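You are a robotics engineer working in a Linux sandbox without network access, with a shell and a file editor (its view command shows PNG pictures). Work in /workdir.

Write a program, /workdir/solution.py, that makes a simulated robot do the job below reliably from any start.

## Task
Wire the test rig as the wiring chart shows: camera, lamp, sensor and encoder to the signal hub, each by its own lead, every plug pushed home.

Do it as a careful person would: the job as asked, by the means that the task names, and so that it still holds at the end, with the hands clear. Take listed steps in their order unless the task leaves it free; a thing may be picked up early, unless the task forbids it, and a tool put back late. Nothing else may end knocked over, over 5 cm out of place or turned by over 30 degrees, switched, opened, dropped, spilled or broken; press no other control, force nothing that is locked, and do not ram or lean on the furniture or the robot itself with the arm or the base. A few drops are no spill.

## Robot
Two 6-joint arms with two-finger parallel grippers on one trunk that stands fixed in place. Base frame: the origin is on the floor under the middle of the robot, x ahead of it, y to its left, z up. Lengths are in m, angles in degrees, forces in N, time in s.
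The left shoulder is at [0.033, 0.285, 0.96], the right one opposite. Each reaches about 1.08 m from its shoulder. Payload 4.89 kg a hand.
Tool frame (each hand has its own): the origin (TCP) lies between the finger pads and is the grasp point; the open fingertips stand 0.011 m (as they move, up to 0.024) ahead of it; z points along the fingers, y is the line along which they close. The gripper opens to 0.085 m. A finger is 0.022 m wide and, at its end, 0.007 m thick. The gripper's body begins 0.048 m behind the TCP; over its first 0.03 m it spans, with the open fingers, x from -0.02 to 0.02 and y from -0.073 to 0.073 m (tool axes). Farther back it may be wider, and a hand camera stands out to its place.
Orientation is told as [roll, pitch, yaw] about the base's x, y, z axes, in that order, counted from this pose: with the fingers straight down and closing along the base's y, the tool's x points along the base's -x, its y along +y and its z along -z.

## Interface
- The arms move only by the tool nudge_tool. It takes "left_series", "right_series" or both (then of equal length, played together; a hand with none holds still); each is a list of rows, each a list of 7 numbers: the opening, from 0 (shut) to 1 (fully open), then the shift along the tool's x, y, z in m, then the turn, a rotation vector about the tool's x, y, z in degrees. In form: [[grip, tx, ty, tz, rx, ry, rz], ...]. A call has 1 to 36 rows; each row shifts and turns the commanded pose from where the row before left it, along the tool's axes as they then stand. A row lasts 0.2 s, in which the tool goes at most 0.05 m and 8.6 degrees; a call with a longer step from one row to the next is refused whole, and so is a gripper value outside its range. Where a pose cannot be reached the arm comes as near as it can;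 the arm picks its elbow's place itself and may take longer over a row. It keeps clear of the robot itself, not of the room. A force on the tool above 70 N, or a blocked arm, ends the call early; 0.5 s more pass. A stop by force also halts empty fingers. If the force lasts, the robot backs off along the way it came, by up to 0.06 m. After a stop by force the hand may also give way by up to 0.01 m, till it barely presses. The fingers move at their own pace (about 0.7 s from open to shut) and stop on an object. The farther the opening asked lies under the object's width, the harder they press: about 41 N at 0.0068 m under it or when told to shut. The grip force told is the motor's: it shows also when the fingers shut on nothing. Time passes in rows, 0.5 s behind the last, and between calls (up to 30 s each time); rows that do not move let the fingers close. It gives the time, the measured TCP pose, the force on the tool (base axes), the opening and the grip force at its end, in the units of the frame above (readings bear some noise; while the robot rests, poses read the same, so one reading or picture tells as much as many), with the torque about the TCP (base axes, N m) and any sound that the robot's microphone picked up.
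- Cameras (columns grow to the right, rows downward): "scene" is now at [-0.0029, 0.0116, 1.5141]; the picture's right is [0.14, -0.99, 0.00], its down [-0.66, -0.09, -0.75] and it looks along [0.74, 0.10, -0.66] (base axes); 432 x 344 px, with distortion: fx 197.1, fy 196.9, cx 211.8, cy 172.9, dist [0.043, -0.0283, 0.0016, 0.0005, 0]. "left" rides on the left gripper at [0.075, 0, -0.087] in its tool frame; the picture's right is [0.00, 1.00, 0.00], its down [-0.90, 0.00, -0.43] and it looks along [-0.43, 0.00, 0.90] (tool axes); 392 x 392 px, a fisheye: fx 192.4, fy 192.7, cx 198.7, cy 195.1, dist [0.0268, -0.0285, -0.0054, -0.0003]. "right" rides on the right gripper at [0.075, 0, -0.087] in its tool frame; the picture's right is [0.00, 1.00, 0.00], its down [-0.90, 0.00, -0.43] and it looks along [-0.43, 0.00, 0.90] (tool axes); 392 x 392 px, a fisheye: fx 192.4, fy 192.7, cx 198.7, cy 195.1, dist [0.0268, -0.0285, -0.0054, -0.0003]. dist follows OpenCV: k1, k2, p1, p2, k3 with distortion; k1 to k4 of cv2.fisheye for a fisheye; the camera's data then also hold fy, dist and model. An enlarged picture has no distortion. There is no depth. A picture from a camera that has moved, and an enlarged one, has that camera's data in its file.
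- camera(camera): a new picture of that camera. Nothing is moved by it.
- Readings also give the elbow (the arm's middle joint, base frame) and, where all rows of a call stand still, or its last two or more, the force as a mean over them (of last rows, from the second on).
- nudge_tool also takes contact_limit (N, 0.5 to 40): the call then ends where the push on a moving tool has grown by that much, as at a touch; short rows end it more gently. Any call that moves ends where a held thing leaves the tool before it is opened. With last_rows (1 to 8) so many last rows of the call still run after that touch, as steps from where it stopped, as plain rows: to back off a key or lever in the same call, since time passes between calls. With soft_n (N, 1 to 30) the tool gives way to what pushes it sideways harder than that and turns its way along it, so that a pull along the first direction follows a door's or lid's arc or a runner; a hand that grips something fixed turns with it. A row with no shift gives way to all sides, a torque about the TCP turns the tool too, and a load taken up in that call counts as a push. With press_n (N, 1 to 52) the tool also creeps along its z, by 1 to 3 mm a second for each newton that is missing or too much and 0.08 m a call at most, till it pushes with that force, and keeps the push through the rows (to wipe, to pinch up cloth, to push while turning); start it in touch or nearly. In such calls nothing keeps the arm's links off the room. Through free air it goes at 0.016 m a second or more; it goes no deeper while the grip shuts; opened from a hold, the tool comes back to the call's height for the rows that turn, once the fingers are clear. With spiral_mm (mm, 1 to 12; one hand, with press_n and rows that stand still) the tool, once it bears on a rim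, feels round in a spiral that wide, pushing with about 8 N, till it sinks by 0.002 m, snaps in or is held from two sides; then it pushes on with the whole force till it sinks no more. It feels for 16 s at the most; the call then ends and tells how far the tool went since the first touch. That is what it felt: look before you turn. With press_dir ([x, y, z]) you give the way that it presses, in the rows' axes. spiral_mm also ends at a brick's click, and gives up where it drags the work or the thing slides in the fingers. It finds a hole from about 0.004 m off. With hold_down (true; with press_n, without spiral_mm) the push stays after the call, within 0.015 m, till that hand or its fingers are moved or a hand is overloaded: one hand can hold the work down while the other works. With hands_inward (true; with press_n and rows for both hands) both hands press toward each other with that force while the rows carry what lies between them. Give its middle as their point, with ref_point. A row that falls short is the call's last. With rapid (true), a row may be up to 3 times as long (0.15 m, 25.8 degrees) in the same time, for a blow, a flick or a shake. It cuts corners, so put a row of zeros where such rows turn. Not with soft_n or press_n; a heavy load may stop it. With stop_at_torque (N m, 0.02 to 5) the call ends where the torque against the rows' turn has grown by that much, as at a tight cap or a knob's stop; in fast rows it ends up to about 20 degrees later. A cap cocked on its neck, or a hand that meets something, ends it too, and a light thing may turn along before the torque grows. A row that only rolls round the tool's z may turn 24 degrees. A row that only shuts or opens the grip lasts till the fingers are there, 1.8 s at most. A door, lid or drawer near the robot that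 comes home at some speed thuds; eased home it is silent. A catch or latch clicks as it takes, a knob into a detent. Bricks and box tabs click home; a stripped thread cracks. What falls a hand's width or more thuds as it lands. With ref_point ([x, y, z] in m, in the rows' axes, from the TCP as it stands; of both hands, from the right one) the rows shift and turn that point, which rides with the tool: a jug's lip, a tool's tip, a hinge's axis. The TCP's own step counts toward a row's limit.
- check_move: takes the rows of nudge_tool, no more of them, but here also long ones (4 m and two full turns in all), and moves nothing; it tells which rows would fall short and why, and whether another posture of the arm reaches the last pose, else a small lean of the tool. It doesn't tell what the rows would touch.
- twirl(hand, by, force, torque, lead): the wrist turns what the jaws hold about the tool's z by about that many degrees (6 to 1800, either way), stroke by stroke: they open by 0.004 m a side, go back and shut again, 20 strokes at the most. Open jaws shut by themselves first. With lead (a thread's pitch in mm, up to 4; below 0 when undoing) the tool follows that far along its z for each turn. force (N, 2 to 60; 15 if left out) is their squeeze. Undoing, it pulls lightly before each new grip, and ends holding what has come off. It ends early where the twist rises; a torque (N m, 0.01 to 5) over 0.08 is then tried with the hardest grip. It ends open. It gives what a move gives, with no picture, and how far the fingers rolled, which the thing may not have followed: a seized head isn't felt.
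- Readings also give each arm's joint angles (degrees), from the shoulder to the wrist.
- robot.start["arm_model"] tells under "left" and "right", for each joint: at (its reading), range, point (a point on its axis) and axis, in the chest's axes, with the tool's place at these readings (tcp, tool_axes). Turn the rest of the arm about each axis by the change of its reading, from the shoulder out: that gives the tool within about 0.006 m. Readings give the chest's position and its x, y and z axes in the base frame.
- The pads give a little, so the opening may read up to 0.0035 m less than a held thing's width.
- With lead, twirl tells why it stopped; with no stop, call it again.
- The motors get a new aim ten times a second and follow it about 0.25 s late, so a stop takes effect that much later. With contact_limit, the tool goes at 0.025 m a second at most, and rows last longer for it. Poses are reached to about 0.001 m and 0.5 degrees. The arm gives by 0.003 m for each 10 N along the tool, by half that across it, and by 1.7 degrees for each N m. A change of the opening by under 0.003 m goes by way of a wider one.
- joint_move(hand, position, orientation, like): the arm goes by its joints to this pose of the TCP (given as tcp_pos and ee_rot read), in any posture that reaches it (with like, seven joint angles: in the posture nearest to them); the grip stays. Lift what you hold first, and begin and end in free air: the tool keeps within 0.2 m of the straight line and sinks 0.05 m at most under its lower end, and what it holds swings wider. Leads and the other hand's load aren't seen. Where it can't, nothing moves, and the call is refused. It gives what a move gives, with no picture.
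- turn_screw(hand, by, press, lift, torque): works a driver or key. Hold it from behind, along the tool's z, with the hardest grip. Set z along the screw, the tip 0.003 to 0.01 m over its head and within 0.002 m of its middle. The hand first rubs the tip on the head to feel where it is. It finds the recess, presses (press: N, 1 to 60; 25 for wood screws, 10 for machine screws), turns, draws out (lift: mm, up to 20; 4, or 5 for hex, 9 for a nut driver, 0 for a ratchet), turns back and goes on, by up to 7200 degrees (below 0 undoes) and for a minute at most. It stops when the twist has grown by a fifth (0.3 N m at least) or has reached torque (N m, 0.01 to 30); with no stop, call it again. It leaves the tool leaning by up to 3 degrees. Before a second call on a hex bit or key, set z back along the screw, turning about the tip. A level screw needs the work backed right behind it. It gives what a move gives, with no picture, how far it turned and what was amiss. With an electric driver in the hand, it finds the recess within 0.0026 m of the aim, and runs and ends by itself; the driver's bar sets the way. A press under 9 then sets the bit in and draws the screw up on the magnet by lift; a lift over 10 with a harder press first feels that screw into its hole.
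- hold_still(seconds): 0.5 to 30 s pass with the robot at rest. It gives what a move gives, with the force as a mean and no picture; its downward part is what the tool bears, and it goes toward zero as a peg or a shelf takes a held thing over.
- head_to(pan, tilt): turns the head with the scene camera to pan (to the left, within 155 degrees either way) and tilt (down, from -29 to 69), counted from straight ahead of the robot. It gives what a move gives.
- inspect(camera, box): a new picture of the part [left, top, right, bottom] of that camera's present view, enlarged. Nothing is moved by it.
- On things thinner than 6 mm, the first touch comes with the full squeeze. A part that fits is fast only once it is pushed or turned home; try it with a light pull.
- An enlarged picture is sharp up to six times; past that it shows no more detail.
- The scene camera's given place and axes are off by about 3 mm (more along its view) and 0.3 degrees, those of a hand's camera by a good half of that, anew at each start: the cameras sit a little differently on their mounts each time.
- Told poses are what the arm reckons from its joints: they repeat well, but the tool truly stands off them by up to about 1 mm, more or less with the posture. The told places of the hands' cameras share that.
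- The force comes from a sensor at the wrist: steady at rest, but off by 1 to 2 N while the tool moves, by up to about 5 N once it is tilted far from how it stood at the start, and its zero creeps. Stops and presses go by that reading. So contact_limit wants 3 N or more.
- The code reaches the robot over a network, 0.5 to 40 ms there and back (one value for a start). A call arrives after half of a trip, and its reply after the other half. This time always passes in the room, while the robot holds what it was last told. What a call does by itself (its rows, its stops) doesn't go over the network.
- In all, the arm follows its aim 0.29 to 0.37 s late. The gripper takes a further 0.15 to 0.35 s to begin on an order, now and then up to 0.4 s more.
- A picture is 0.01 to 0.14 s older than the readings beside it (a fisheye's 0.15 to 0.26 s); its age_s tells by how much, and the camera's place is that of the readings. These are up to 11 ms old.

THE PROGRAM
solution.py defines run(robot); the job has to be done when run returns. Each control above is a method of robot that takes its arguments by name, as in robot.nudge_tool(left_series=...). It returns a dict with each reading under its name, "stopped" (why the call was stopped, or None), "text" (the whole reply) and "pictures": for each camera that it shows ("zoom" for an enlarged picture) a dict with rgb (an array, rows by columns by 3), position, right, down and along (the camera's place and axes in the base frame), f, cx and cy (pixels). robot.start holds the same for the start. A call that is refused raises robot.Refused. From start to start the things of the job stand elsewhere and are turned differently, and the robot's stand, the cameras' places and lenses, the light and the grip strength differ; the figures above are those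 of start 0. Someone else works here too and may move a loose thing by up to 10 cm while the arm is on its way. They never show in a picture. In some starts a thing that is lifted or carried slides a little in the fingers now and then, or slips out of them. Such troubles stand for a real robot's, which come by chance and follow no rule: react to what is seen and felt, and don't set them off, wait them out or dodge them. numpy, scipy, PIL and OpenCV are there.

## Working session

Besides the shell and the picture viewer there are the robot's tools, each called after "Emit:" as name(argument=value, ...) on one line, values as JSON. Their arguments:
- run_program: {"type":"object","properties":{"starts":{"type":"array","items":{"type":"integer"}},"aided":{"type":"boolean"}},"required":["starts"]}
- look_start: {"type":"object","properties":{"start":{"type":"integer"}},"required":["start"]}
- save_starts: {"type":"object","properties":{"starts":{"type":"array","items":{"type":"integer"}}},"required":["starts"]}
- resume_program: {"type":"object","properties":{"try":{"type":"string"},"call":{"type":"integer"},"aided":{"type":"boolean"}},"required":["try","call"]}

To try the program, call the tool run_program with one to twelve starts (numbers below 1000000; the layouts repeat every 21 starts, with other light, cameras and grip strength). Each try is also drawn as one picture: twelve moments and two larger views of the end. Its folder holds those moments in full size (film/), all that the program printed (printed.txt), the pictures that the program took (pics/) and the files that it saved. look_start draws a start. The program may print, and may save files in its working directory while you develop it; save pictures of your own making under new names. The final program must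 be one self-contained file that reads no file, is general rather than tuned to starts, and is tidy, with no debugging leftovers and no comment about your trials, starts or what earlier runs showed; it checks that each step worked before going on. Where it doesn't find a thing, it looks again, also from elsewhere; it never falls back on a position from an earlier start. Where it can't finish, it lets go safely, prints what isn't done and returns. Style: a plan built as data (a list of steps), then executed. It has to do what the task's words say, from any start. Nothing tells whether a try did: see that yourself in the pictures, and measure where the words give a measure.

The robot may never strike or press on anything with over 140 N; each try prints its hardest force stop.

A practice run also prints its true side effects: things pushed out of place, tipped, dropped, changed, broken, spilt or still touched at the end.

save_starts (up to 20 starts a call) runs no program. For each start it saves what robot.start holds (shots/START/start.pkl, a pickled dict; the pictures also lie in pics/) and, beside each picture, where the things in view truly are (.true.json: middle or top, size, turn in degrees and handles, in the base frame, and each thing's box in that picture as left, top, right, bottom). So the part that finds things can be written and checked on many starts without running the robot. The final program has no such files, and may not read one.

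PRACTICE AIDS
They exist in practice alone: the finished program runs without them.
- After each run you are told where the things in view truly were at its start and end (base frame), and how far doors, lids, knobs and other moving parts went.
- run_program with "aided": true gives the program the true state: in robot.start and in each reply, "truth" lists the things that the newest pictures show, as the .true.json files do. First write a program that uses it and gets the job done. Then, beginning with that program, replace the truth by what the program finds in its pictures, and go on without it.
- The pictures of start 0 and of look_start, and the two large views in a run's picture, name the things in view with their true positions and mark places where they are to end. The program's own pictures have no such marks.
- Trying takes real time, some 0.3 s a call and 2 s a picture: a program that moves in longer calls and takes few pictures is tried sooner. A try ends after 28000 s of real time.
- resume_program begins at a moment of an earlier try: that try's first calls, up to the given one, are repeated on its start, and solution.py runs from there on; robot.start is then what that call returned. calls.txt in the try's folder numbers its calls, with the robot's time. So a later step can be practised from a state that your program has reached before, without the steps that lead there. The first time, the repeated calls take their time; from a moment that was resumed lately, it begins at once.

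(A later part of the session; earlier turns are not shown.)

```bash
cd /workdir && wc -l src/*.py && cat src/a_head.py src/b_view.py src/c_rig.py
```

```text
  123 src/a_head.py
  120 src/b_view.py
  125 src/c_rig.py
  233 src/d_plug.py
  200 src/e_arm.py
  287 src/f_plan.py
  355 src/g_job.py
 1443 total
"""Wires a test rig as its chart shows.

The head camera finds the sockets, reads the chart and maps the leads. Each lead is then
connected by short plans (lists of steps) that are made from the newest map: a plug that
can be gripped goes to a free socket of its lead; one that is covered, cramped or out of
reach is first moved to a clear spot. The hand cameras guide every grip and every push.

Places are in the rig's frame: its origin lies on the bench under the middle of the row of
sockets, with x into their faces, y to the left and z up. Lengths are in m, angles in degrees.
"""
from collections import Counter, namedtuple
from functools import cached_property
from itertools import product

import cv2
import numpy as np
from scipy.optimize import least_squares, linear_sum_assignment
from scipy.spatial.transform import Rotation

HANDS = {"left": 1, "right": -1}
HUES = {"red": 0, "yellow": 48, "green": 135, "blue": 220}
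LABELS = {colour: number for number, colour in enumerate(HUES, 1)}
AHEAD, LEFT, UP = np.eye(3)

# Sizes of the parts. A plug's frame lies in the middle of its body, x toward the pin.
PLUG_HALF = np.array([0.015, 0.0075, 0.0075])
PLUG_EDGE_RADIUS = 0.003
SLEEVE_END = -0.027
SLEEVE_RADII = (0.0031, 0.005)
PIN_LENGTH = 0.010
PLUG_LENGTH = PIN_LENGTH + PLUG_HALF[0] - SLEEVE_END
CABLE_RADIUS = 0.002
CABLE_LENGTH = 0.415
RING_RADIUS = 0.011
HOLE_RADIUS = 0.00325
PORT_PITCH = 0.050
SOCKET_HEIGHT = 0.030

# Blocks that the arms keep out of, as lowest and highest corner: the boxes, what stands on
# them, the chart, and the room beyond the ends of the bench.
KEEP_OUT = np.array([[[0.0, -0.305, -1.0], [1.0, 0.305, 0.062]],
                     [[0.053, -0.305, -1.0], [1.0, 0.305, 0.15]],
                     [[0.18, -0.305, -1.0], [1.0, 0.305, 0.29]],
                     [[-1.0, 0.455, -1.0], [1.0, 1.0, 0.18]],
                     [[-1.0, 0.525, -1.0], [1.0, 1.0, 0.45]],
                     [[-1.0, -1.0, -1.0], [1.0, -0.525, 0.45]]])


class Setback(Exception):
    """A step did not work; the scene has to be looked at again."""


def unit(vector):
    return vector / np.linalg.norm(vector, axis=-1, keepdims=True)


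def distance(a, b):
    return np.linalg.norm(a - b, axis=-1)


def level(yaw):
    """The level direction that lies yaw degrees to the left of x."""
    return np.array([np.cos(np.radians(yaw)), np.sin(np.radians(yaw)), 0.0])


def heading(vector):
    return float(np.degrees(np.arctan2(vector[1], vector[0])))


def wrap(angle):
    return (angle + 180.0) % 360.0 - 180.0


def turned(roll=0.0, pitch=0.0, yaw=0.0):
    return Rotation.from_euler("xyz", [roll, pitch, yaw], degrees=True).as_matrix()


def at_height(point, height):
    return np.array([point[0], point[1], height])


def grid(corner, across, down, columns, rows):
    """Points of a flat raster, rows by columns by 3."""
    u, v = np.meshgrid(np.arange(columns), np.arange(rows))
    return corner + u[..., None] * across + v[..., None] * down


def patch(xs, ys, height):
    """A level raster between two bounds in x and two in y, with a point to each mm."""
    columns, rows = (int(round(1000 * (high - low))) + 1 for low, high in (xs, ys))
    return grid(np.array([xs[0], ys[0], height]), 0.001 * AHEAD, 0.001 * LEFT, columns, rows)


class Pose(namedtuple("Pose", "at axes")):
    """A place and three axes (the columns of a matrix)."""

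    def world(self, points):
        return np.asarray(points) @ self.axes.T + self.at

    def local(self, points):
        return (np.asarray(points) - self.at) @ self.axes

    def then(self, other):
        return Pose(self.world(other.at), self.axes @ other.axes)

    def inverse(self):
        return Pose(-self.at @ self.axes, self.axes.T)

    def shifted(self, by):
        return Pose(self.at + by, self.axes)

    @property
    def ahead(self):
        return self.axes[:, 0]

    @property
    def yaw(self):
        return heading(self.ahead)


BASE = Pose(np.zeros(3), np.eye(3))


# ---------------------------------------------------------------- pictures

class View:
    """A picture with the camera that took it, placed in a given frame and shifted there by a correction."""

    def __init__(self, picture, frame=BASE, correction=0.0):
        self.rgb = np.asarray(picture["rgb"])
        axes = np.stack([picture[key] for key in ("right", "down", "along")], 1)
        self.pose = frame.inverse().then(Pose(np.array(picture["position"], float), axes)).shifted(correction)
        self.focal = np.array([picture["f"], picture.get("fy", picture["f"])])
        self.centre = np.array([picture["cx"], picture["cy"]])
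        self.fisheye = picture.get("model") == "fisheye"
        self.size = np.array(self.rgb.shape[1::-1])

    def project(self, points):
        """Pixels of points: exact in enlarged pictures, good enough to aim in wide ones."""
        local = self.pose.local(points)
        if self.fisheye:
            off_axis = np.maximum(np.linalg.norm(local[..., :2], axis=-1, keepdims=True), 1e-9)
            flat = local[..., :2] * np.arctan2(off_axis, local[..., 2:]) / off_axis
        else:
            flat = local[..., :2] / np.maximum(local[..., 2:], 1e-6)
        return flat * self.focal + self.centre

    def box_round(self, point, radius):
        """The part of the picture to enlarge so as to see this far to either side of a point."""
        half = np.minimum(self.focal[0] * radius / distance(point, self.pose.at) / self.size[0], 0.45) * self.size
        middle = np.clip(self.project(point), half + 1, self.size - half - 1)
        return [int(round(edge)) for edge in (*(middle - half), *(middle + half))]

    def rays(self, pixels):
        flat = (np.asarray(pixels) - self.centre) / self.focal
        return unit(np.concatenate([flat, np.ones_like(flat[..., :1])], -1) @ self.pose.axes.T)

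    def onto(self, points, plane_point, normal):
        """Slides points along their lines of sight onto a plane."""
        sight = np.asarray(points) - self.pose.at
        return self.pose.at + sight * ((plane_point - self.pose.at) @ normal / (sight @ normal))[..., None]

    def margin(self, points):
        """How many pixels inside the picture each point lies."""
        pixels = self.project(points)
        return np.minimum(pixels, self.size - 1 - pixels).min(-1)

    def sample(self, image, points, mode=cv2.INTER_LINEAR):
        pixels = self.project(points).astype(np.float32)
        return cv2.remap(image, pixels[..., 0], pixels[..., 1], mode)

    def seen_at(self, points):
        """The lead colours that show at a raster of points."""
        return self.sample(self.labels, points, cv2.INTER_NEAREST)

    @cached_property
    def grey(self):
        return self.rgb.astype(np.float32).mean(2)

    @cached_property
    def hsv(self):
        """Hue, saturation and value, with the colour cast of the grey parts taken out."""
        rgb = self.rgb.astype(np.float32)
        high, low = rgb.max(2), rgb.min(2)
        greys = rgb[(high - low < 0.3 * high) & (high > 50)]
        if len(greys) > 500:
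            rgb = rgb / np.median(greys / greys.mean(1, keepdims=True), 0).astype(np.float32)
        return cv2.split(cv2.cvtColor(cv2.GaussianBlur(rgb, (0, 0), 0.6), cv2.COLOR_RGB2HSV))

    @cached_property
    def chroma(self):
        return self.hsv[1] * self.hsv[2]

    @cached_property
    def labels(self):
        """Each pixel's lead colour: a value of LABELS, else 0."""
        hue, saturation, _ = self.hsv
        nearby = cv2.dilate(self.chroma, np.ones((5, 5), np.uint8))
        coloured = (saturation > 0.3) & (self.chroma > np.maximum(20, 0.4 * nearby))
        labels = np.zeros(hue.shape, np.uint8)
        for colour, middle in HUES.items():
            labels[coloured & (np.abs(wrap(hue - middle)) < 24)] = LABELS[colour]
        return labels


def mosaic(views, layer, points, mode=cv2.INTER_LINEAR):
    """Samples a layer at a raster of points, each from the picture that shows it best."""
    best = np.argmax([view.margin(points) for view in views], 0)
    return np.choose(best, [view.sample(getattr(view, layer), points, mode) for view in views])


def peaks(score, threshold, spacing):
    """Local maxima as (value, column, row), best first, to a fraction of a pixel."""
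    size = 2 * int(spacing) + 1
    tops = (score > threshold) & (score >= cv2.dilate(score, np.ones((size, size), np.uint8)))
    found = []
    for row, column in np.argwhere(tops[1:-1, 1:-1]) + 1:
        lines = score[row, column - 1:column + 2], score[row - 1:row + 2, column]
        shift = [0.5 * (a - c) / min(a - 2 * b + c, -1e-9) for a, b, c in lines]
        found.append((float(score[row, column]), column + shift[0], row + shift[1]))
    return sorted(found, reverse=True)


def ring_match(image, pixel, radius):
    """How well each spot of a head-on picture matches a socket's ring, out to a radius."""
    half = int(round(radius / pixel))
    out = pixel * np.hypot(*np.mgrid[-half:half + 1, -half:half + 1])
    ring = np.clip(np.minimum(out - HOLE_RADIUS, RING_RADIUS - out) / pixel + 0.5, 0, 1)
    ring = cv2.GaussianBlur(ring.astype(np.float32), (0, 0), 0.7)
    return np.pad(cv2.matchTemplate(image, ring, cv2.TM_CCOEFF_NORMED), half)


def spot_ring(view, expected, reach, radius):
    """Where a ring shows on the faces within reach of its expected place, or None."""
    pixel = 0.0004
    half = int((reach + radius) / pixel) + 2
    across, down = -pixel * LEFT, -pixel * UP
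    corner = expected - half * (across + down)
    image = view.sample(view.grey, grid(corner, across, down, 2 * half + 1, 2 * half + 1))
    found = peaks(ring_match(image, pixel, radius), 0.7, 10)
    return corner + found[0][1] * across + found[0][2] * down if found else None


# ---------------------------------------------------------------- the rig and its chart

Link = namedtuple("Link", "colour device port")


def rings_in(views, middle):
    """The longest row of rings in head camera pictures, from the left, on an upright plane through a point."""
    pixel = 0.001
    across, down = -pixel * LEFT, -pixel * UP
    corner = middle - 500 * across - 250 * down
    image = mosaic(views, "grey", grid(corner, across, down, 1000, 500))
    score = np.max([ring_match(image, pixel * scale, 0.0135) for scale in (0.75, 0.87, 1.0, 1.15, 1.3)], 0)
    rings = np.array([corner + u * across + v * down for _, u, v in peaks(score, 0.68, 12)[:30]])
    row = []
    for first in range(len(rings)):
        for second in range(first):
            along = unit(rings[first] - rings[second])
            near = np.linalg.norm(np.cross(rings - rings[first], along), axis=1) < 0.003
            if abs(along[2]) < 0.3 and near.sum() > len(row):
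                row = list(rings[near])
    return np.array(sorted(row, key=lambda ring: -ring[1]))


class Rig:
    """The row of sockets. The hub's four ports stand closest together, and their pitch gives the scale."""

    def __init__(self, view, rings):
        sight = view.onto(rings, rings.mean(0), UP) - view.pose.at
        gaps = distance(sight[1:], sight[:-1])
        first = int(np.argmin([gaps[k:k + 3].sum() for k in range(len(gaps) - 2)]))
        places = view.pose.at + sight * 3 * PORT_PITCH / gaps[first:first + 3].sum()
        slope = np.polyfit(places[:, 1], places[:, 0], 1)[0]
        self.frame = Pose(places.mean(0) - SOCKET_HEIGHT * UP, turned(yaw=-np.degrees(np.arctan(slope))))
        self.sockets = self.frame.local(places) * LEFT + SOCKET_HEIGHT * UP
        self.ports = list(range(first, first + 4))
        self.devices = [k for k in range(len(places)) if k not in self.ports]

    def seat(self, socket):
        """The pose of a plug that is home in a socket."""
        return BASE.shifted(self.sockets[socket] - PLUG_HALF[0] * AHEAD)

    def label(self, views, socket):
        """The lettering over a socket, as an ink picture."""
        pixel = 0.0005
        half = 0.015 if socket in self.ports else 0.033
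        points = grid(self.sockets[socket] + [0.0, half, 0.0315], -pixel * LEFT, -pixel * UP, int(2 * half / pixel), 39)
        view = max(views, key=lambda view: view.margin(self.sockets[socket]))
        return view.sample(view.grey, points, cv2.INTER_CUBIC)

    def offset_in(self, view):
        """By how much the row stands off its expected pose in a hand camera's picture, or None."""
        pairs = [(socket, spot_ring(view, socket, 0.018, 0.0135)) for socket in self.sockets if view.margin(socket) > 25]
        pairs = [(socket, ring) for socket, ring in pairs if ring is not None]
        if len(pairs) < 4:
            return None
        sockets, rings = np.array(pairs).transpose(1, 0, 2)

        def offset(change):
            return Pose(0.01 * change[:3], turned(yaw=0.4 * change[3]))

        def misfit(change):
            return np.append((view.project(offset(change).world(sockets)) - view.project(rings)) / 0.4, change)

        fit = least_squares(misfit, np.zeros(4), loss="soft_l1")
        return offset(fit.x) if np.median(np.abs(fit.fun)) < 2.5 else None


def ink_mask(ink):
    low, high = np.percentile(ink, [30, 99])
    return ink >= low + 0.45 * (high - low)


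def lettering(ink):
    """Lettering cut to its bounds and brought to one size, for comparing."""
    rows, columns = np.nonzero(ink_mask(ink))
    cut = ink[rows.min():rows.max() + 1, columns.min():columns.max() + 1]
    shape = cv2.GaussianBlur(cv2.resize(cut, (64, 20), interpolation=cv2.INTER_LINEAR), (0, 0), 1.0).ravel()
    return (shape - shape.mean()) / (shape.std() * np.sqrt(shape.size) + 1e-9)


def last_letter(ink):
    columns = np.flatnonzero(ink_mask(ink).any(0))
    breaks = np.flatnonzero(np.diff(columns) > 2)
    first = columns[breaks[-1] + 1] if len(breaks) else columns[0]
    return ink[:, max(first - 2, 0):columns[-1] + 3]


def pair_up(printed, labels):
    """For each piece of lettering the label that reads the same, or None if one is in doubt."""
    likeness = np.array([[lettering(a) @ lettering(b) for b in labels] for a in printed])
    rows, columns = linear_sum_assignment(-likeness)
    return columns if likeness[rows, columns].min() > 0.45 else None


def read_chart(view, middle, rig, rig_views):
    """The chart's rows from the top, or None. A row reads: device, coloured lead, hub port."""
    pixel = 0.0005
    across, down = -pixel * LEFT, -pixel * UP
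    points = grid(middle - 600 * across - 450 * down, across, down, 1200, 900)
    grey = view.sample(view.grey, points, cv2.INTER_CUBIC)
    colours = view.seen_at(points)
    bright = (grey > 0.6 * np.percentile(grey, 98)).astype(np.uint8)
    bright = cv2.morphologyEx(bright, cv2.MORPH_OPEN, np.ones((7, 7), np.uint8))
    outlines = cv2.findContours(bright, cv2.RETR_EXTERNAL, cv2.CHAIN_APPROX_SIMPLE)[0]
    rows = []
    for colour, label in LABELS.items():
        _, _, boxes, middles = cv2.connectedComponentsWithStats((colours == label).astype(np.uint8))
        for (left, _, width, height, _), (column, row) in zip(boxes[1:], middles[1:]):
            boards = [o for o in outlines if cv2.pointPolygonTest(o, (float(column), float(row)), False) > 0]
            if width > max(120, 5 * height) and boards:
                edge, _, span, _ = cv2.boundingRect(boards[0])
                ink = -grey[int(row - 0.115 * width):int(row + 0.07 * width)]
                words = ink[:, edge + 10:left - 6], ink[:, left + width + 6:edge + span - 10]
                if all(word.size for word in words):
                    rows.append((row, colour, *words))
    rows.sort(key=lambda row: row[0])
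    if len({row[1] for row in rows}) != len(rig.devices) or len(rows) != len(rig.devices):
        return None
    devices = pair_up([row[2] for row in rows], [rig.label(rig_views, k) for k in rig.devices])
    ports = pair_up([last_letter(row[3]) for row in rows], [rig.label(rig_views, k) for k in rig.ports])
    if devices is None or ports is None:
        return None
    return [Link(row[1], rig.devices[d], rig.ports[p]) for row, d, p in zip(rows, devices, ports)]
```

```bash
cd /workdir && cat src/d_plug.py src/e_arm.py
```

```text
# ---------------------------------------------------------------- plugs and leads

EDGE_SHADE = 0.0001  # by this much a plug's colour ends short of its true outline
PLUG_TOP = patch((-0.012, 0.012), (-0.005, 0.005), PLUG_HALF[2])


def plug_distance(points):
    """Signed distance from points in a plug's frame to its body and sleeve."""
    beyond = np.abs(points) - (PLUG_HALF - PLUG_EDGE_RADIUS)
    body = np.linalg.norm(np.maximum(beyond, 0), axis=-1) + np.minimum(beyond.max(-1), 0) - PLUG_EDGE_RADIUS
    x = points[..., 0]
    side = np.hypot(points[..., 1], points[..., 2]) - np.interp(x, [SLEEVE_END, -PLUG_HALF[0]], SLEEVE_RADII)
    return np.minimum(body, np.maximum(side, np.maximum(SLEEVE_END - x, x)))


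def passing(view, rays, plug):
    """How far each line of sight passes outside a plug (below 0: through it), and where, in its frame."""
    origin, rays = plug.local(view.pose.at), rays @ plug.axes
    depths = -(rays @ origin)[:, None] + np.arange(-0.029, 0.0205, 0.001)
    points = origin + depths[..., None] * rays[:, None]
    gaps = plug_distance(points)
    return gaps.min(1) + EDGE_SHADE, points[np.arange(len(rays)), gaps.argmin(1)]


def outline(view, colour):
    """Points on the sharp parts of a colour's rim, each moved to where the colour falls off most steeply."""
    mask = (view.labels == LABELS[colour]).astype(np.uint8)
    rims = cv2.findContours(mask, cv2.RETR_LIST, cv2.CHAIN_APPROX_NONE)[0]
    rims = [rim[:, 0] for rim in rims if len(rim) > 12]
    if not rims:
        return np.zeros((0, 2))
    points = np.concatenate(rims)
    smooth = cv2.GaussianBlur(mask.astype(np.float32), (0, 0), 1.5)
    outward = -np.stack(np.gradient(smooth)[::-1], -1)[points[:, 1], points[:, 0]]
    outward = unit(outward + 1e-9)
    steps = np.arange(-4, 4.1, 0.5)
    probes = (points[:, None] + steps[:, None] * outward[:, None]).astype(np.float32)
    chroma = cv2.remap(view.chroma, probes[..., 0], probes[..., 1], cv2.INTER_LINEAR)
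    inside, outside = chroma[:, :6].mean(1), chroma[:, -6:].mean(1)
    fall = np.maximum(-np.diff(chroma), 0)
    fall = np.maximum(fall - 0.5 * fall.max(1, keepdims=True), 0) + 1e-9
    points = points + outward * (fall @ (steps[1:] - 0.25) / fall.sum(1))[:, None]
    sharp = inside - outside > np.maximum(10, 0.3 * inside)
    return points[sharp & (np.minimum(points, view.size - 1 - points).min(1) > 3)]


Fit = namedtuple("Fit", "pose filled covered matched")


def fit_plug(view, colour, guesses, slack, gripped=False):
    """Fits a plug's shape to its outline in a picture, beginning from each of the guesses; the first is favoured.

    slack tells how far the plug may differ from a guess: three shifts and three turns, in its
    own frame. The result tells which share of its top shows the colour, which share shows
    another lead, and how many m of outline agree with it. The sides of a gripped plug lie
    in the shade of the pads and are left out.
    """
    rim = view.rays(outline(view, colour))
    rim = rim[np.linalg.norm(np.cross(guesses[0].at - view.pose.at, rim), axis=1) < 0.05]
    pixel = distance(guesses[0].at, view.pose.at) / view.focal[0]
    noise = max(0.5 * pixel, 0.00012)

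    def varied(guess, change):
        change = change * slack
        return guess.then(Pose(change[:3], turned(*change[3:])))

    def near(plug, width):
        off, where = passing(view, rim, plug)
        usable = where[:, 0] > SLEEVE_END + 0.001
        if gripped:
            usable &= (np.abs(where[:, 1]) < 0.006) | (where[:, 0] < -PLUG_HALF[0])
        return rim[usable & (np.abs(off) < width)]

    def misfit(change, guess, rays, width):
        off = passing(view, rays, varied(guess, change))[0]
        return np.concatenate([off / np.hypot(width, off) * 7.5 / np.sqrt(len(rays)), change])

    fits = []
    for guess in guesses:
        change = np.zeros(6)
        for width in 1.5 * noise + np.array([0.003, 0.001, 0.0]):
            rays = near(varied(guess, change), 3 * width)
            if len(rays) >= 20:
                change = least_squares(misfit, change, args=(guess, rays[::len(rays) // 110 + 1], width),
                                       max_nfev=12, ftol=1e-3).x
        pose = varied(guess, change)
        shown = view.seen_at(pose.world(PLUG_TOP))
        filled = (shown == LABELS[colour]).mean()
        fits.append(Fit(pose, filled, (shown > 0).mean() - filled, pixel * len(near(pose, 2.5 * noise))))
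    return max(fits, key=lambda fit: fit.matched * (fit.filled + fit.covered) * (1.4 if fit is fits[0] else 1.0))


def fit_cable(view, colour, guess):
    """The pose of a lying cable near a guess (x along it), or None."""
    lines = []
    for turn in range(-30, 31, 3):
        pose = guess.then(Pose(np.zeros(3), turned(yaw=turn)))
        shown = view.seen_at(pose.world(patch((-0.012, 0.012), (-0.014, 0.014), 0.0))) == LABELS[colour]
        profile = np.convolve(shown.mean(1), [-0.1, -0.1, 0.0, 0.3, 0.4, 0.3, 0.0, -0.1, -0.1], "same")
        lines += [(value - 0.005 * abs(row - 14), turn, 0.001 * (row - 14)) for row, value in enumerate(profile)]
    value, turn, shift = max(lines)
    return guess.then(Pose(shift * level(turn + 90), turned(yaw=turn))) if value > 0.65 else None


def plug_stencil(yaw, shear, pixel, half):
    """Weights that match a lying plug in a map; shear is how far the map shifts a point per m of height."""
    axes = turned(yaw=yaw)

    def shape(xs, radii, height):
        corners = np.array([[x, side * r, top * r * height] for x, r in zip(xs, radii)
                            for side in (-1, 1) for top in (-1, 1)]) @ axes.T
        flat = (corners[:, :2] + corners[:, 2:] * shear) / pixel + half
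        mask = np.zeros((2 * half + 1,) * 2, np.uint8)
        cv2.fillConvexPoly(mask, cv2.convexHull(np.round(flat * 16).astype(np.int32)), 1, shift=4)
        return mask > 0

    body = shape((-0.0143, 0.0143), (0.0068, 0.0068), 0.9)
    sleeve = shape((SLEEVE_END, -0.015), (0.0035, 0.005), 0.4) & ~body
    cable = shape((-0.045, SLEEVE_END), (0.005, 0.003), 1.0)
    around = shape((-0.021, 0.027), (0.0105, 0.0105), 1.0) & ~(body | sleeve | cable)
    return ((body + 2.0 * sleeve) / (body.sum() + 2.0 * sleeve.sum()) - 0.8 * around / around.sum()).astype(np.float32)


class Bench:
    """What lies on the bench, from pictures taken at one place.

    For each link, plugged tells the plug's pose for each socket that holds one, and loose
    lists the poses of its other plugs. Maps have columns along x and rows along y.
    """

    RASTER = patch((-0.36, 0.04), (-0.47, 0.47), CABLE_RADIUS)

    def __init__(self, views, rig, links):
        self.views = views
        self.map = self.seen_at(self.RASTER)
        self.front = self.front_edge()
        self.plugged, self.loose = {}, {}
        for link in links:
            ends = {socket: self.plug_at(link.colour, rig.seat(socket)) for socket in (link.port, link.device)}
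            self.plugged[link] = {socket: plug for socket, plug in ends.items() if plug}
            self.loose[link] = self.loose_plugs(link.colour, list(self.plugged[link].values()))

    def seen_at(self, points):
        return mosaic(self.views, "labels", points, cv2.INTER_NEAREST)

    def lookup(self, image, points):
        """The values of a map at points."""
        cells = np.round(1000 * (np.asarray(points) - self.RASTER[0, 0])).astype(int)
        return image[np.clip(cells[..., 1], 0, image.shape[0] - 1), np.clip(cells[..., 0], 0, image.shape[1] - 1)]

    def front_edge(self):
        """The x at which the bench's top ends."""
        points = patch((-0.36, -0.1), (-0.25, 0.25), 0.0)
        profile = np.median(mosaic(self.views, "grey", points), 0)
        drops = np.flatnonzero(profile[:-6] < 0.87 * profile[6:])
        return points[0, drops[-1] if len(drops) else 0, 0]

    def room(self, ignored=None):
        """A map of how far each spot is from the leads, but for the one of the ignored colour."""
        taken = (self.map > 0) & (self.map != LABELS.get(ignored)) & (self.RASTER[..., 0] > self.front)
        return 0.001 * cv2.distanceTransform((~taken).astype(np.uint8), cv2.DIST_L2, 5)

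    def view_of(self, point):
        return max(self.views, key=lambda view: view.margin(point))

    def clutter(self, colour, plug):
        """What shows round a lying plug without being part of it: a label and a point in its frame to each square mm."""
        view, points = self.view_of(plug.at), patch((-0.015, 0.015), (-0.022, 0.022), 0.0)
        labels = view.seen_at(plug.world(points))
        points, labels = points[labels > 0], labels[labels > 0]
        outside = passing(view, unit(plug.world(points) - view.pose.at), plug)[0] > 0.003
        foreign = outside | (labels != LABELS[colour])
        return labels[foreign], points[foreign]

    def plug_at(self, colour, seat):
        """The pose of a plug that sits in a socket, home or not, or None."""
        view = self.view_of(seat.at)
        if (view.seen_at(seat.world(PLUG_TOP - 0.004 * AHEAD)) == LABELS[colour]).mean() < 0.25:
            return None
        fit = fit_plug(view, colour, [seat], [0.005, 0.001, 0.0002, 1, 1, 2])
        x, y, _ = seat.local(fit.pose.at)
        inside = x > -PIN_LENGTH - 0.001 and abs(y) < 0.004 and abs(fit.pose.yaw) < 12
        return fit.pose if inside and fit.filled > 0.4 and fit.filled + fit.covered > 0.7 else None

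    def loose_plugs(self, colour, plugged):
        """The poses of a colour's plugs that lie on the bench, the clearest first."""
        if len(plugged) == 2:
            return []
        raster = self.RASTER + (PLUG_HALF[2] - CABLE_RADIUS) * UP
        shown = self.seen_at(raster) * (raster[..., 0] > self.front - 0.02)
        own = (shown == LABELS[colour]).astype(np.float32)
        evidence = np.pad(own + 0.5 * ((shown > 0) - own), 60)
        eye = self.views[0].pose.at
        found = []
        for _, column, row in peaks(cv2.GaussianBlur(own, (0, 0), 5), 0.5, 9)[:8]:
            column, row = int(round(column)), int(round(row))
            spot = raster[row, column]
            shear = (spot - eye)[:2] / (eye - spot)[2]
            window = evidence[row + 8:row + 113, column + 8:column + 113]
            options = []
            for yaw in range(-180, 180, 8):
                score = cv2.matchTemplate(window, plug_stencil(yaw, shear, 0.001, 38), cv2.TM_CCORR)
                _, value, _, (u, v) = cv2.minMaxLoc(score)
                options.append((value, yaw, u - 14, v - 14))
            value, yaw, u, v = max(options)
            found.append((value, Pose(spot + 0.001 * np.array([u, v, 0]), turned(yaw=yaw))))
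        known = [self.views[0].onto(plug.at, raster[0, 0], UP) for plug in plugged]
        plugs = []
        for value, plug in sorted(found, key=lambda item: -item[0]):
            if value > 0.55 and self.front < plug.at[0] < 0 and all(distance(plug.at, at) > 0.014 for at in known):
                plugs.append(plug)
                known.append(plug.at)
        return plugs[:2 - len(plugged)]

    def trace(self, colour, plug, others):
        """Follows the cable from a plug until it ends or meets one of the others: poses 5 mm apart."""
        own = self.map == LABELS[colour]
        strength = cv2.GaussianBlur(np.where(own, 1.0, 0.4 * (self.map > 0)).astype(np.float32), (0, 0), 1.5)
        point, *ends = [self.views[0].onto(end.world(SLEEVE_END * AHEAD), CABLE_RADIUS * UP, UP)
                        for end in (plug, *others)]
        yaw, turns, course = plug.yaw + 180, np.arange(-40, 41, 4), []
        while len(course) < CABLE_LENGTH / 0.005 + 8 and all(distance(point, end) > 0.008 for end in ends):
            ways = np.array([level(yaw + turn) for turn in turns])
            scores = self.lookup(strength, point + ways[:, None] * np.arange(0.002, 0.015, 0.001)[:, None]).mean(1)
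            best = int(np.argmax(scores - 0.002 * np.abs(turns)))
            if scores[best] < 0.2:
                break
            yaw += turns[best]
            point = point + 0.005 * ways[best]
            course.append(Pose(point, turned(yaw=yaw)))
        return course


# ---------------------------------------------------------------- the robot

FINGERS_DOWN = np.diag([-1.0, 1.0, -1.0])
FULL_OPENING = 0.085
FINGER_LENGTH = 0.0235
FINGER_HALF_WIDTH = 0.011
FINGER_THICKNESS = 0.007
SPARE_REACH = 0.018


class Stance(namedtuple("Stance", "at yaw tilt roll", defaults=[0.0])):
    """A place of the TCP. The fingers point toward the heading yaw by tilt, and to the left of it by roll."""

    @property
    def pose(self):
        return Pose(self.at, turned(self.roll, -self.tilt, self.yaw) @ FINGERS_DOWN)

    @property
    def tip_height(self):
        """The height of the lowest corner of the fingertips."""
        return self.at[2] - np.abs(self.pose.axes[2]) @ [FINGER_HALF_WIDTH, FINGER_THICKNESS, FINGER_LENGTH]

    def shifted(self, by):
        return self._replace(at=self.at + by)

    def lifted_to(self, tip_height):
        return self.shifted((tip_height - self.tip_height) * UP)


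def gripper_hull(opening):
    """Points on the outside of a gripper that is nearly shut, in its tool frame."""
    depths = [-0.25, -0.10, -0.09, -0.07, -0.02, -0.012, FINGER_LENGTH]
    widths = [0.04, 0.037, 0.02, 0.019, 0.013, 0.011, FINGER_HALF_WIDTH]
    spans = np.array([0.025, 0.025, 0.045, 0.052, 0.03, 0.013, FINGER_THICKNESS]) + opening / 2
    points = []
    for z in np.concatenate([np.arange(FINGER_LENGTH, -0.03, -0.005), np.arange(-0.03, -0.25, -0.02)]):
        x, y = np.interp(z, depths, widths), np.interp(z, depths, spans)
        points += product((-x, 0.0, x), (-y, -opening / 2, opening / 2, y), [z])
    points += product((-0.055, 0.095), (-0.02, 0.02), (-0.08, -0.12))
    return np.array(points)


def block_clearance(points):
    """How far points stay from the blocks that the arms keep out of."""
    points = np.asarray(points)[:, None]
    return np.maximum(KEEP_OUT[:, 0] - points, points - KEEP_OUT[:, 1]).max(-1).min()


def finger_line(view, tool):
    """How far the line between the open fingers shows beside its told place, along the tool's y."""
    pixel = 0.0002
    points = grid(np.array([FINGER_HALF_WIDTH, -140 * pixel, 0.012]), pixel * LEFT, pixel * UP, 281, 45)
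    edges = np.gradient(cv2.GaussianBlur(view.sample(view.grey, tool.world(points)), (0, 0), 1.5).mean(0))
    symmetry = -np.convolve(edges, edges)[280 - 60:280 + 61]
    return (np.argmax(symmetry) - 60) * pixel / 2


class Body:
    """The robot's controls, with its newest readings."""

    def __init__(self, robot):
        self.robot = robot
        self.readings = dict(robot.start)

    def call(self, control, **arguments):
        try:
            reply = getattr(self.robot, control)(**arguments)
        except self.robot.Refused as refusal:
            raise Setback(f"{control} was refused: {refusal}") from refusal
        self.readings.update(reply)
        return reply

    def enlarged(self, camera, box):
        return self.call("inspect", camera=camera, box=box)["pictures"]["zoom"]


class Head:
    def __init__(self, body):
        self.body = body
        self.wide = View(body.readings["pictures"]["scene"])

    def turn_to(self, point):
        sight = point - self.wide.pose.at
        self.body.call("head_to", pan=heading(sight), tilt=float(np.degrees(np.arcsin(-unit(sight)[2]))))
        self.body.call("hold_still", seconds=0.5)
        self.wide = View(self.body.call("camera", camera="scene")["pictures"]["scene"])

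    def pictures(self, frame, points, radius):
        return [self.body.enlarged("scene", self.wide.box_round(frame.world(point), radius)) for point in points]


class Arm:
    """One arm.

    frame is the rig's pose as its own camera sees it, floor the height at which it feels the
    bench, and camera_error how far that camera's told place is off along the tool's y.
    """

    def __init__(self, body, name):
        self.body, self.name, self.side = body, name, HANDS[name]
        self.frame = BASE
        self.floor = 0.0
        self.camera_error = 0.0
        self.opening = FULL_OPENING
        self.wide = View(body.readings["pictures"][name], self.pose)
        model = body.readings["arm_model"][name]
        joints, axes, tcp = np.array(model["point"]), np.array(model["axis"]), np.array(model["tcp"])
        self.shoulder = joints[0] + body.readings["chest position"]
        self.wrist_step = abs((joints[6] - joints[5]) @ axes[5])
        self.hand_length = abs((tcp - joints[5]) @ axes[6])
        self.wrist_offset = (joints[6] - joints[0]) @ axes[1]
        self.length = sum(np.linalg.norm(np.cross(joints[a] - joints[b], axes[1])) for a, b in ((1, 3), (3, 4)))

    def reading(self, name):
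        return self.body.readings[f"{self.name}_{name}"]

    @property
    def pose(self):
        in_base = Pose(np.array(self.reading("tcp_pos")), turned(*self.reading("ee_rot")) @ FINGERS_DOWN)
        return self.frame.inverse().then(in_base)

    @property
    def stance(self):
        pose = self.pose
        roll, pitch, yaw = Rotation.from_matrix(pose.axes @ FINGERS_DOWN).as_euler("xyz", degrees=True)
        return Stance(pose.at, self.unwound(yaw), -pitch, roll)

    def unwound(self, yaw):
        """A heading, counted so that the way to any other stays within the wrist's range."""
        return wrap(yaw + 20 * self.side) - 20 * self.side

    def reach_left(self, stance):
        """By how many m the arm could stretch farther than to a stance; below 0 if it is no place for the arm."""
        pose, shoulder = stance.pose, self.frame.local(self.shoulder)
        wrist = pose.at - self.hand_length * pose.axes[:, 2] - shoulder
        swing = heading(wrist) - np.degrees(np.arcsin(np.clip(self.wrist_offset / np.hypot(*wrist[:2]), -1, 1)))
        sideways = level(swing + 90)
        forearm_end = wrist - self.wrist_offset * sideways - self.wrist_step * unit(np.cross(pose.axes[:, 2], sideways))
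        if abs(self.unwound(stance.yaw) - swing) > 160 or block_clearance([shoulder + forearm_end]) < 0.06:
            return -1.0
        return self.length - np.linalg.norm(forearm_end)

    def reaching(self, tips, yaw):
        """The most upright stance that has the fingertips at a point, or None. It leans outward to gain reach."""
        outward = level(heading(tips - self.frame.local(self.shoulder)) - yaw)
        for lean in range(0, 41, 10):
            stance = Stance(tips, yaw, *(lean * outward[:2]))
            stance = stance.shifted(-FINGER_LENGTH * stance.pose.axes[:, 2])
            if self.reach_left(stance) > SPARE_REACH:
                return stance
        return None

    def nudge(self, rows, **options):
        grip = self.opening / FULL_OPENING
        return self.body.call("nudge_tool", **{f"{self.name}_series": [[grip, *map(float, row)] for row in rows]},
                              **options)

    def rows_through(self, stances, pace):
        """Rows from the measured pose through the stances, each at most pace long."""
        pose, start, rows = self.pose, self.stance, []
        for goal in stances:
            goal = goal._replace(yaw=self.unwound(goal.yaw))
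            turn = np.linalg.norm(np.subtract(goal[1:], start[1:]))
            count = max(1, int(np.ceil(max(distance(goal.at, start.at) / pace, turn / 6.5))))
            for share in np.arange(1, count + 1) / count:
                after = Stance(*(a + share * (b - a) for a, b in zip(start, goal))).pose
                step = pose.inverse().then(after)
                rows.append([*step.at, *Rotation.from_matrix(step.axes).as_rotvec(degrees=True)])
                pose = after
            start = goal
        return rows

    def move(self, *stances, pace=0.045, settle=False):
        """Goes through free air; settle waits at the end, so that a picture shows the hand at rest."""
        for way in (stances, stances[-1:]):
            rows = self.rows_through(way, pace) + [np.zeros(6)] * (2 if settle else 0)
            for first in range(0, len(rows), 36):
                stopped = self.nudge(rows[first:first + 36])["stopped"]
                if stopped:
                    raise Setback(f"the {self.name} arm was {stopped}")
            if distance(self.pose.at, stances[-1].at) < 0.006:
                return
        if distance(self.pose.at, stances[-1].at) > 0.015:
            raise Setback(f"the {self.name} arm fell short")

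    def feel(self, *stances, limit=5.0, pace=0.005):
        """Goes slowly until the push on the tool has grown by the limit; gives the reply."""
        return self.nudge(self.rows_through(stances, pace)[:36], contact_limit=limit)

    def grip(self, opening):
        """Opens or shuts the fingers; gives the gap at which they end."""
        self.opening = opening
        self.nudge([np.zeros(6)])
        return self.reading("finger_gap")

    def look(self, point, radius):
        box = self.wide.box_round(self.pose.local(point), radius)
        return View(self.body.enlarged(self.name, box), self.frame, -self.camera_error * self.pose.axes[:, 1])
```

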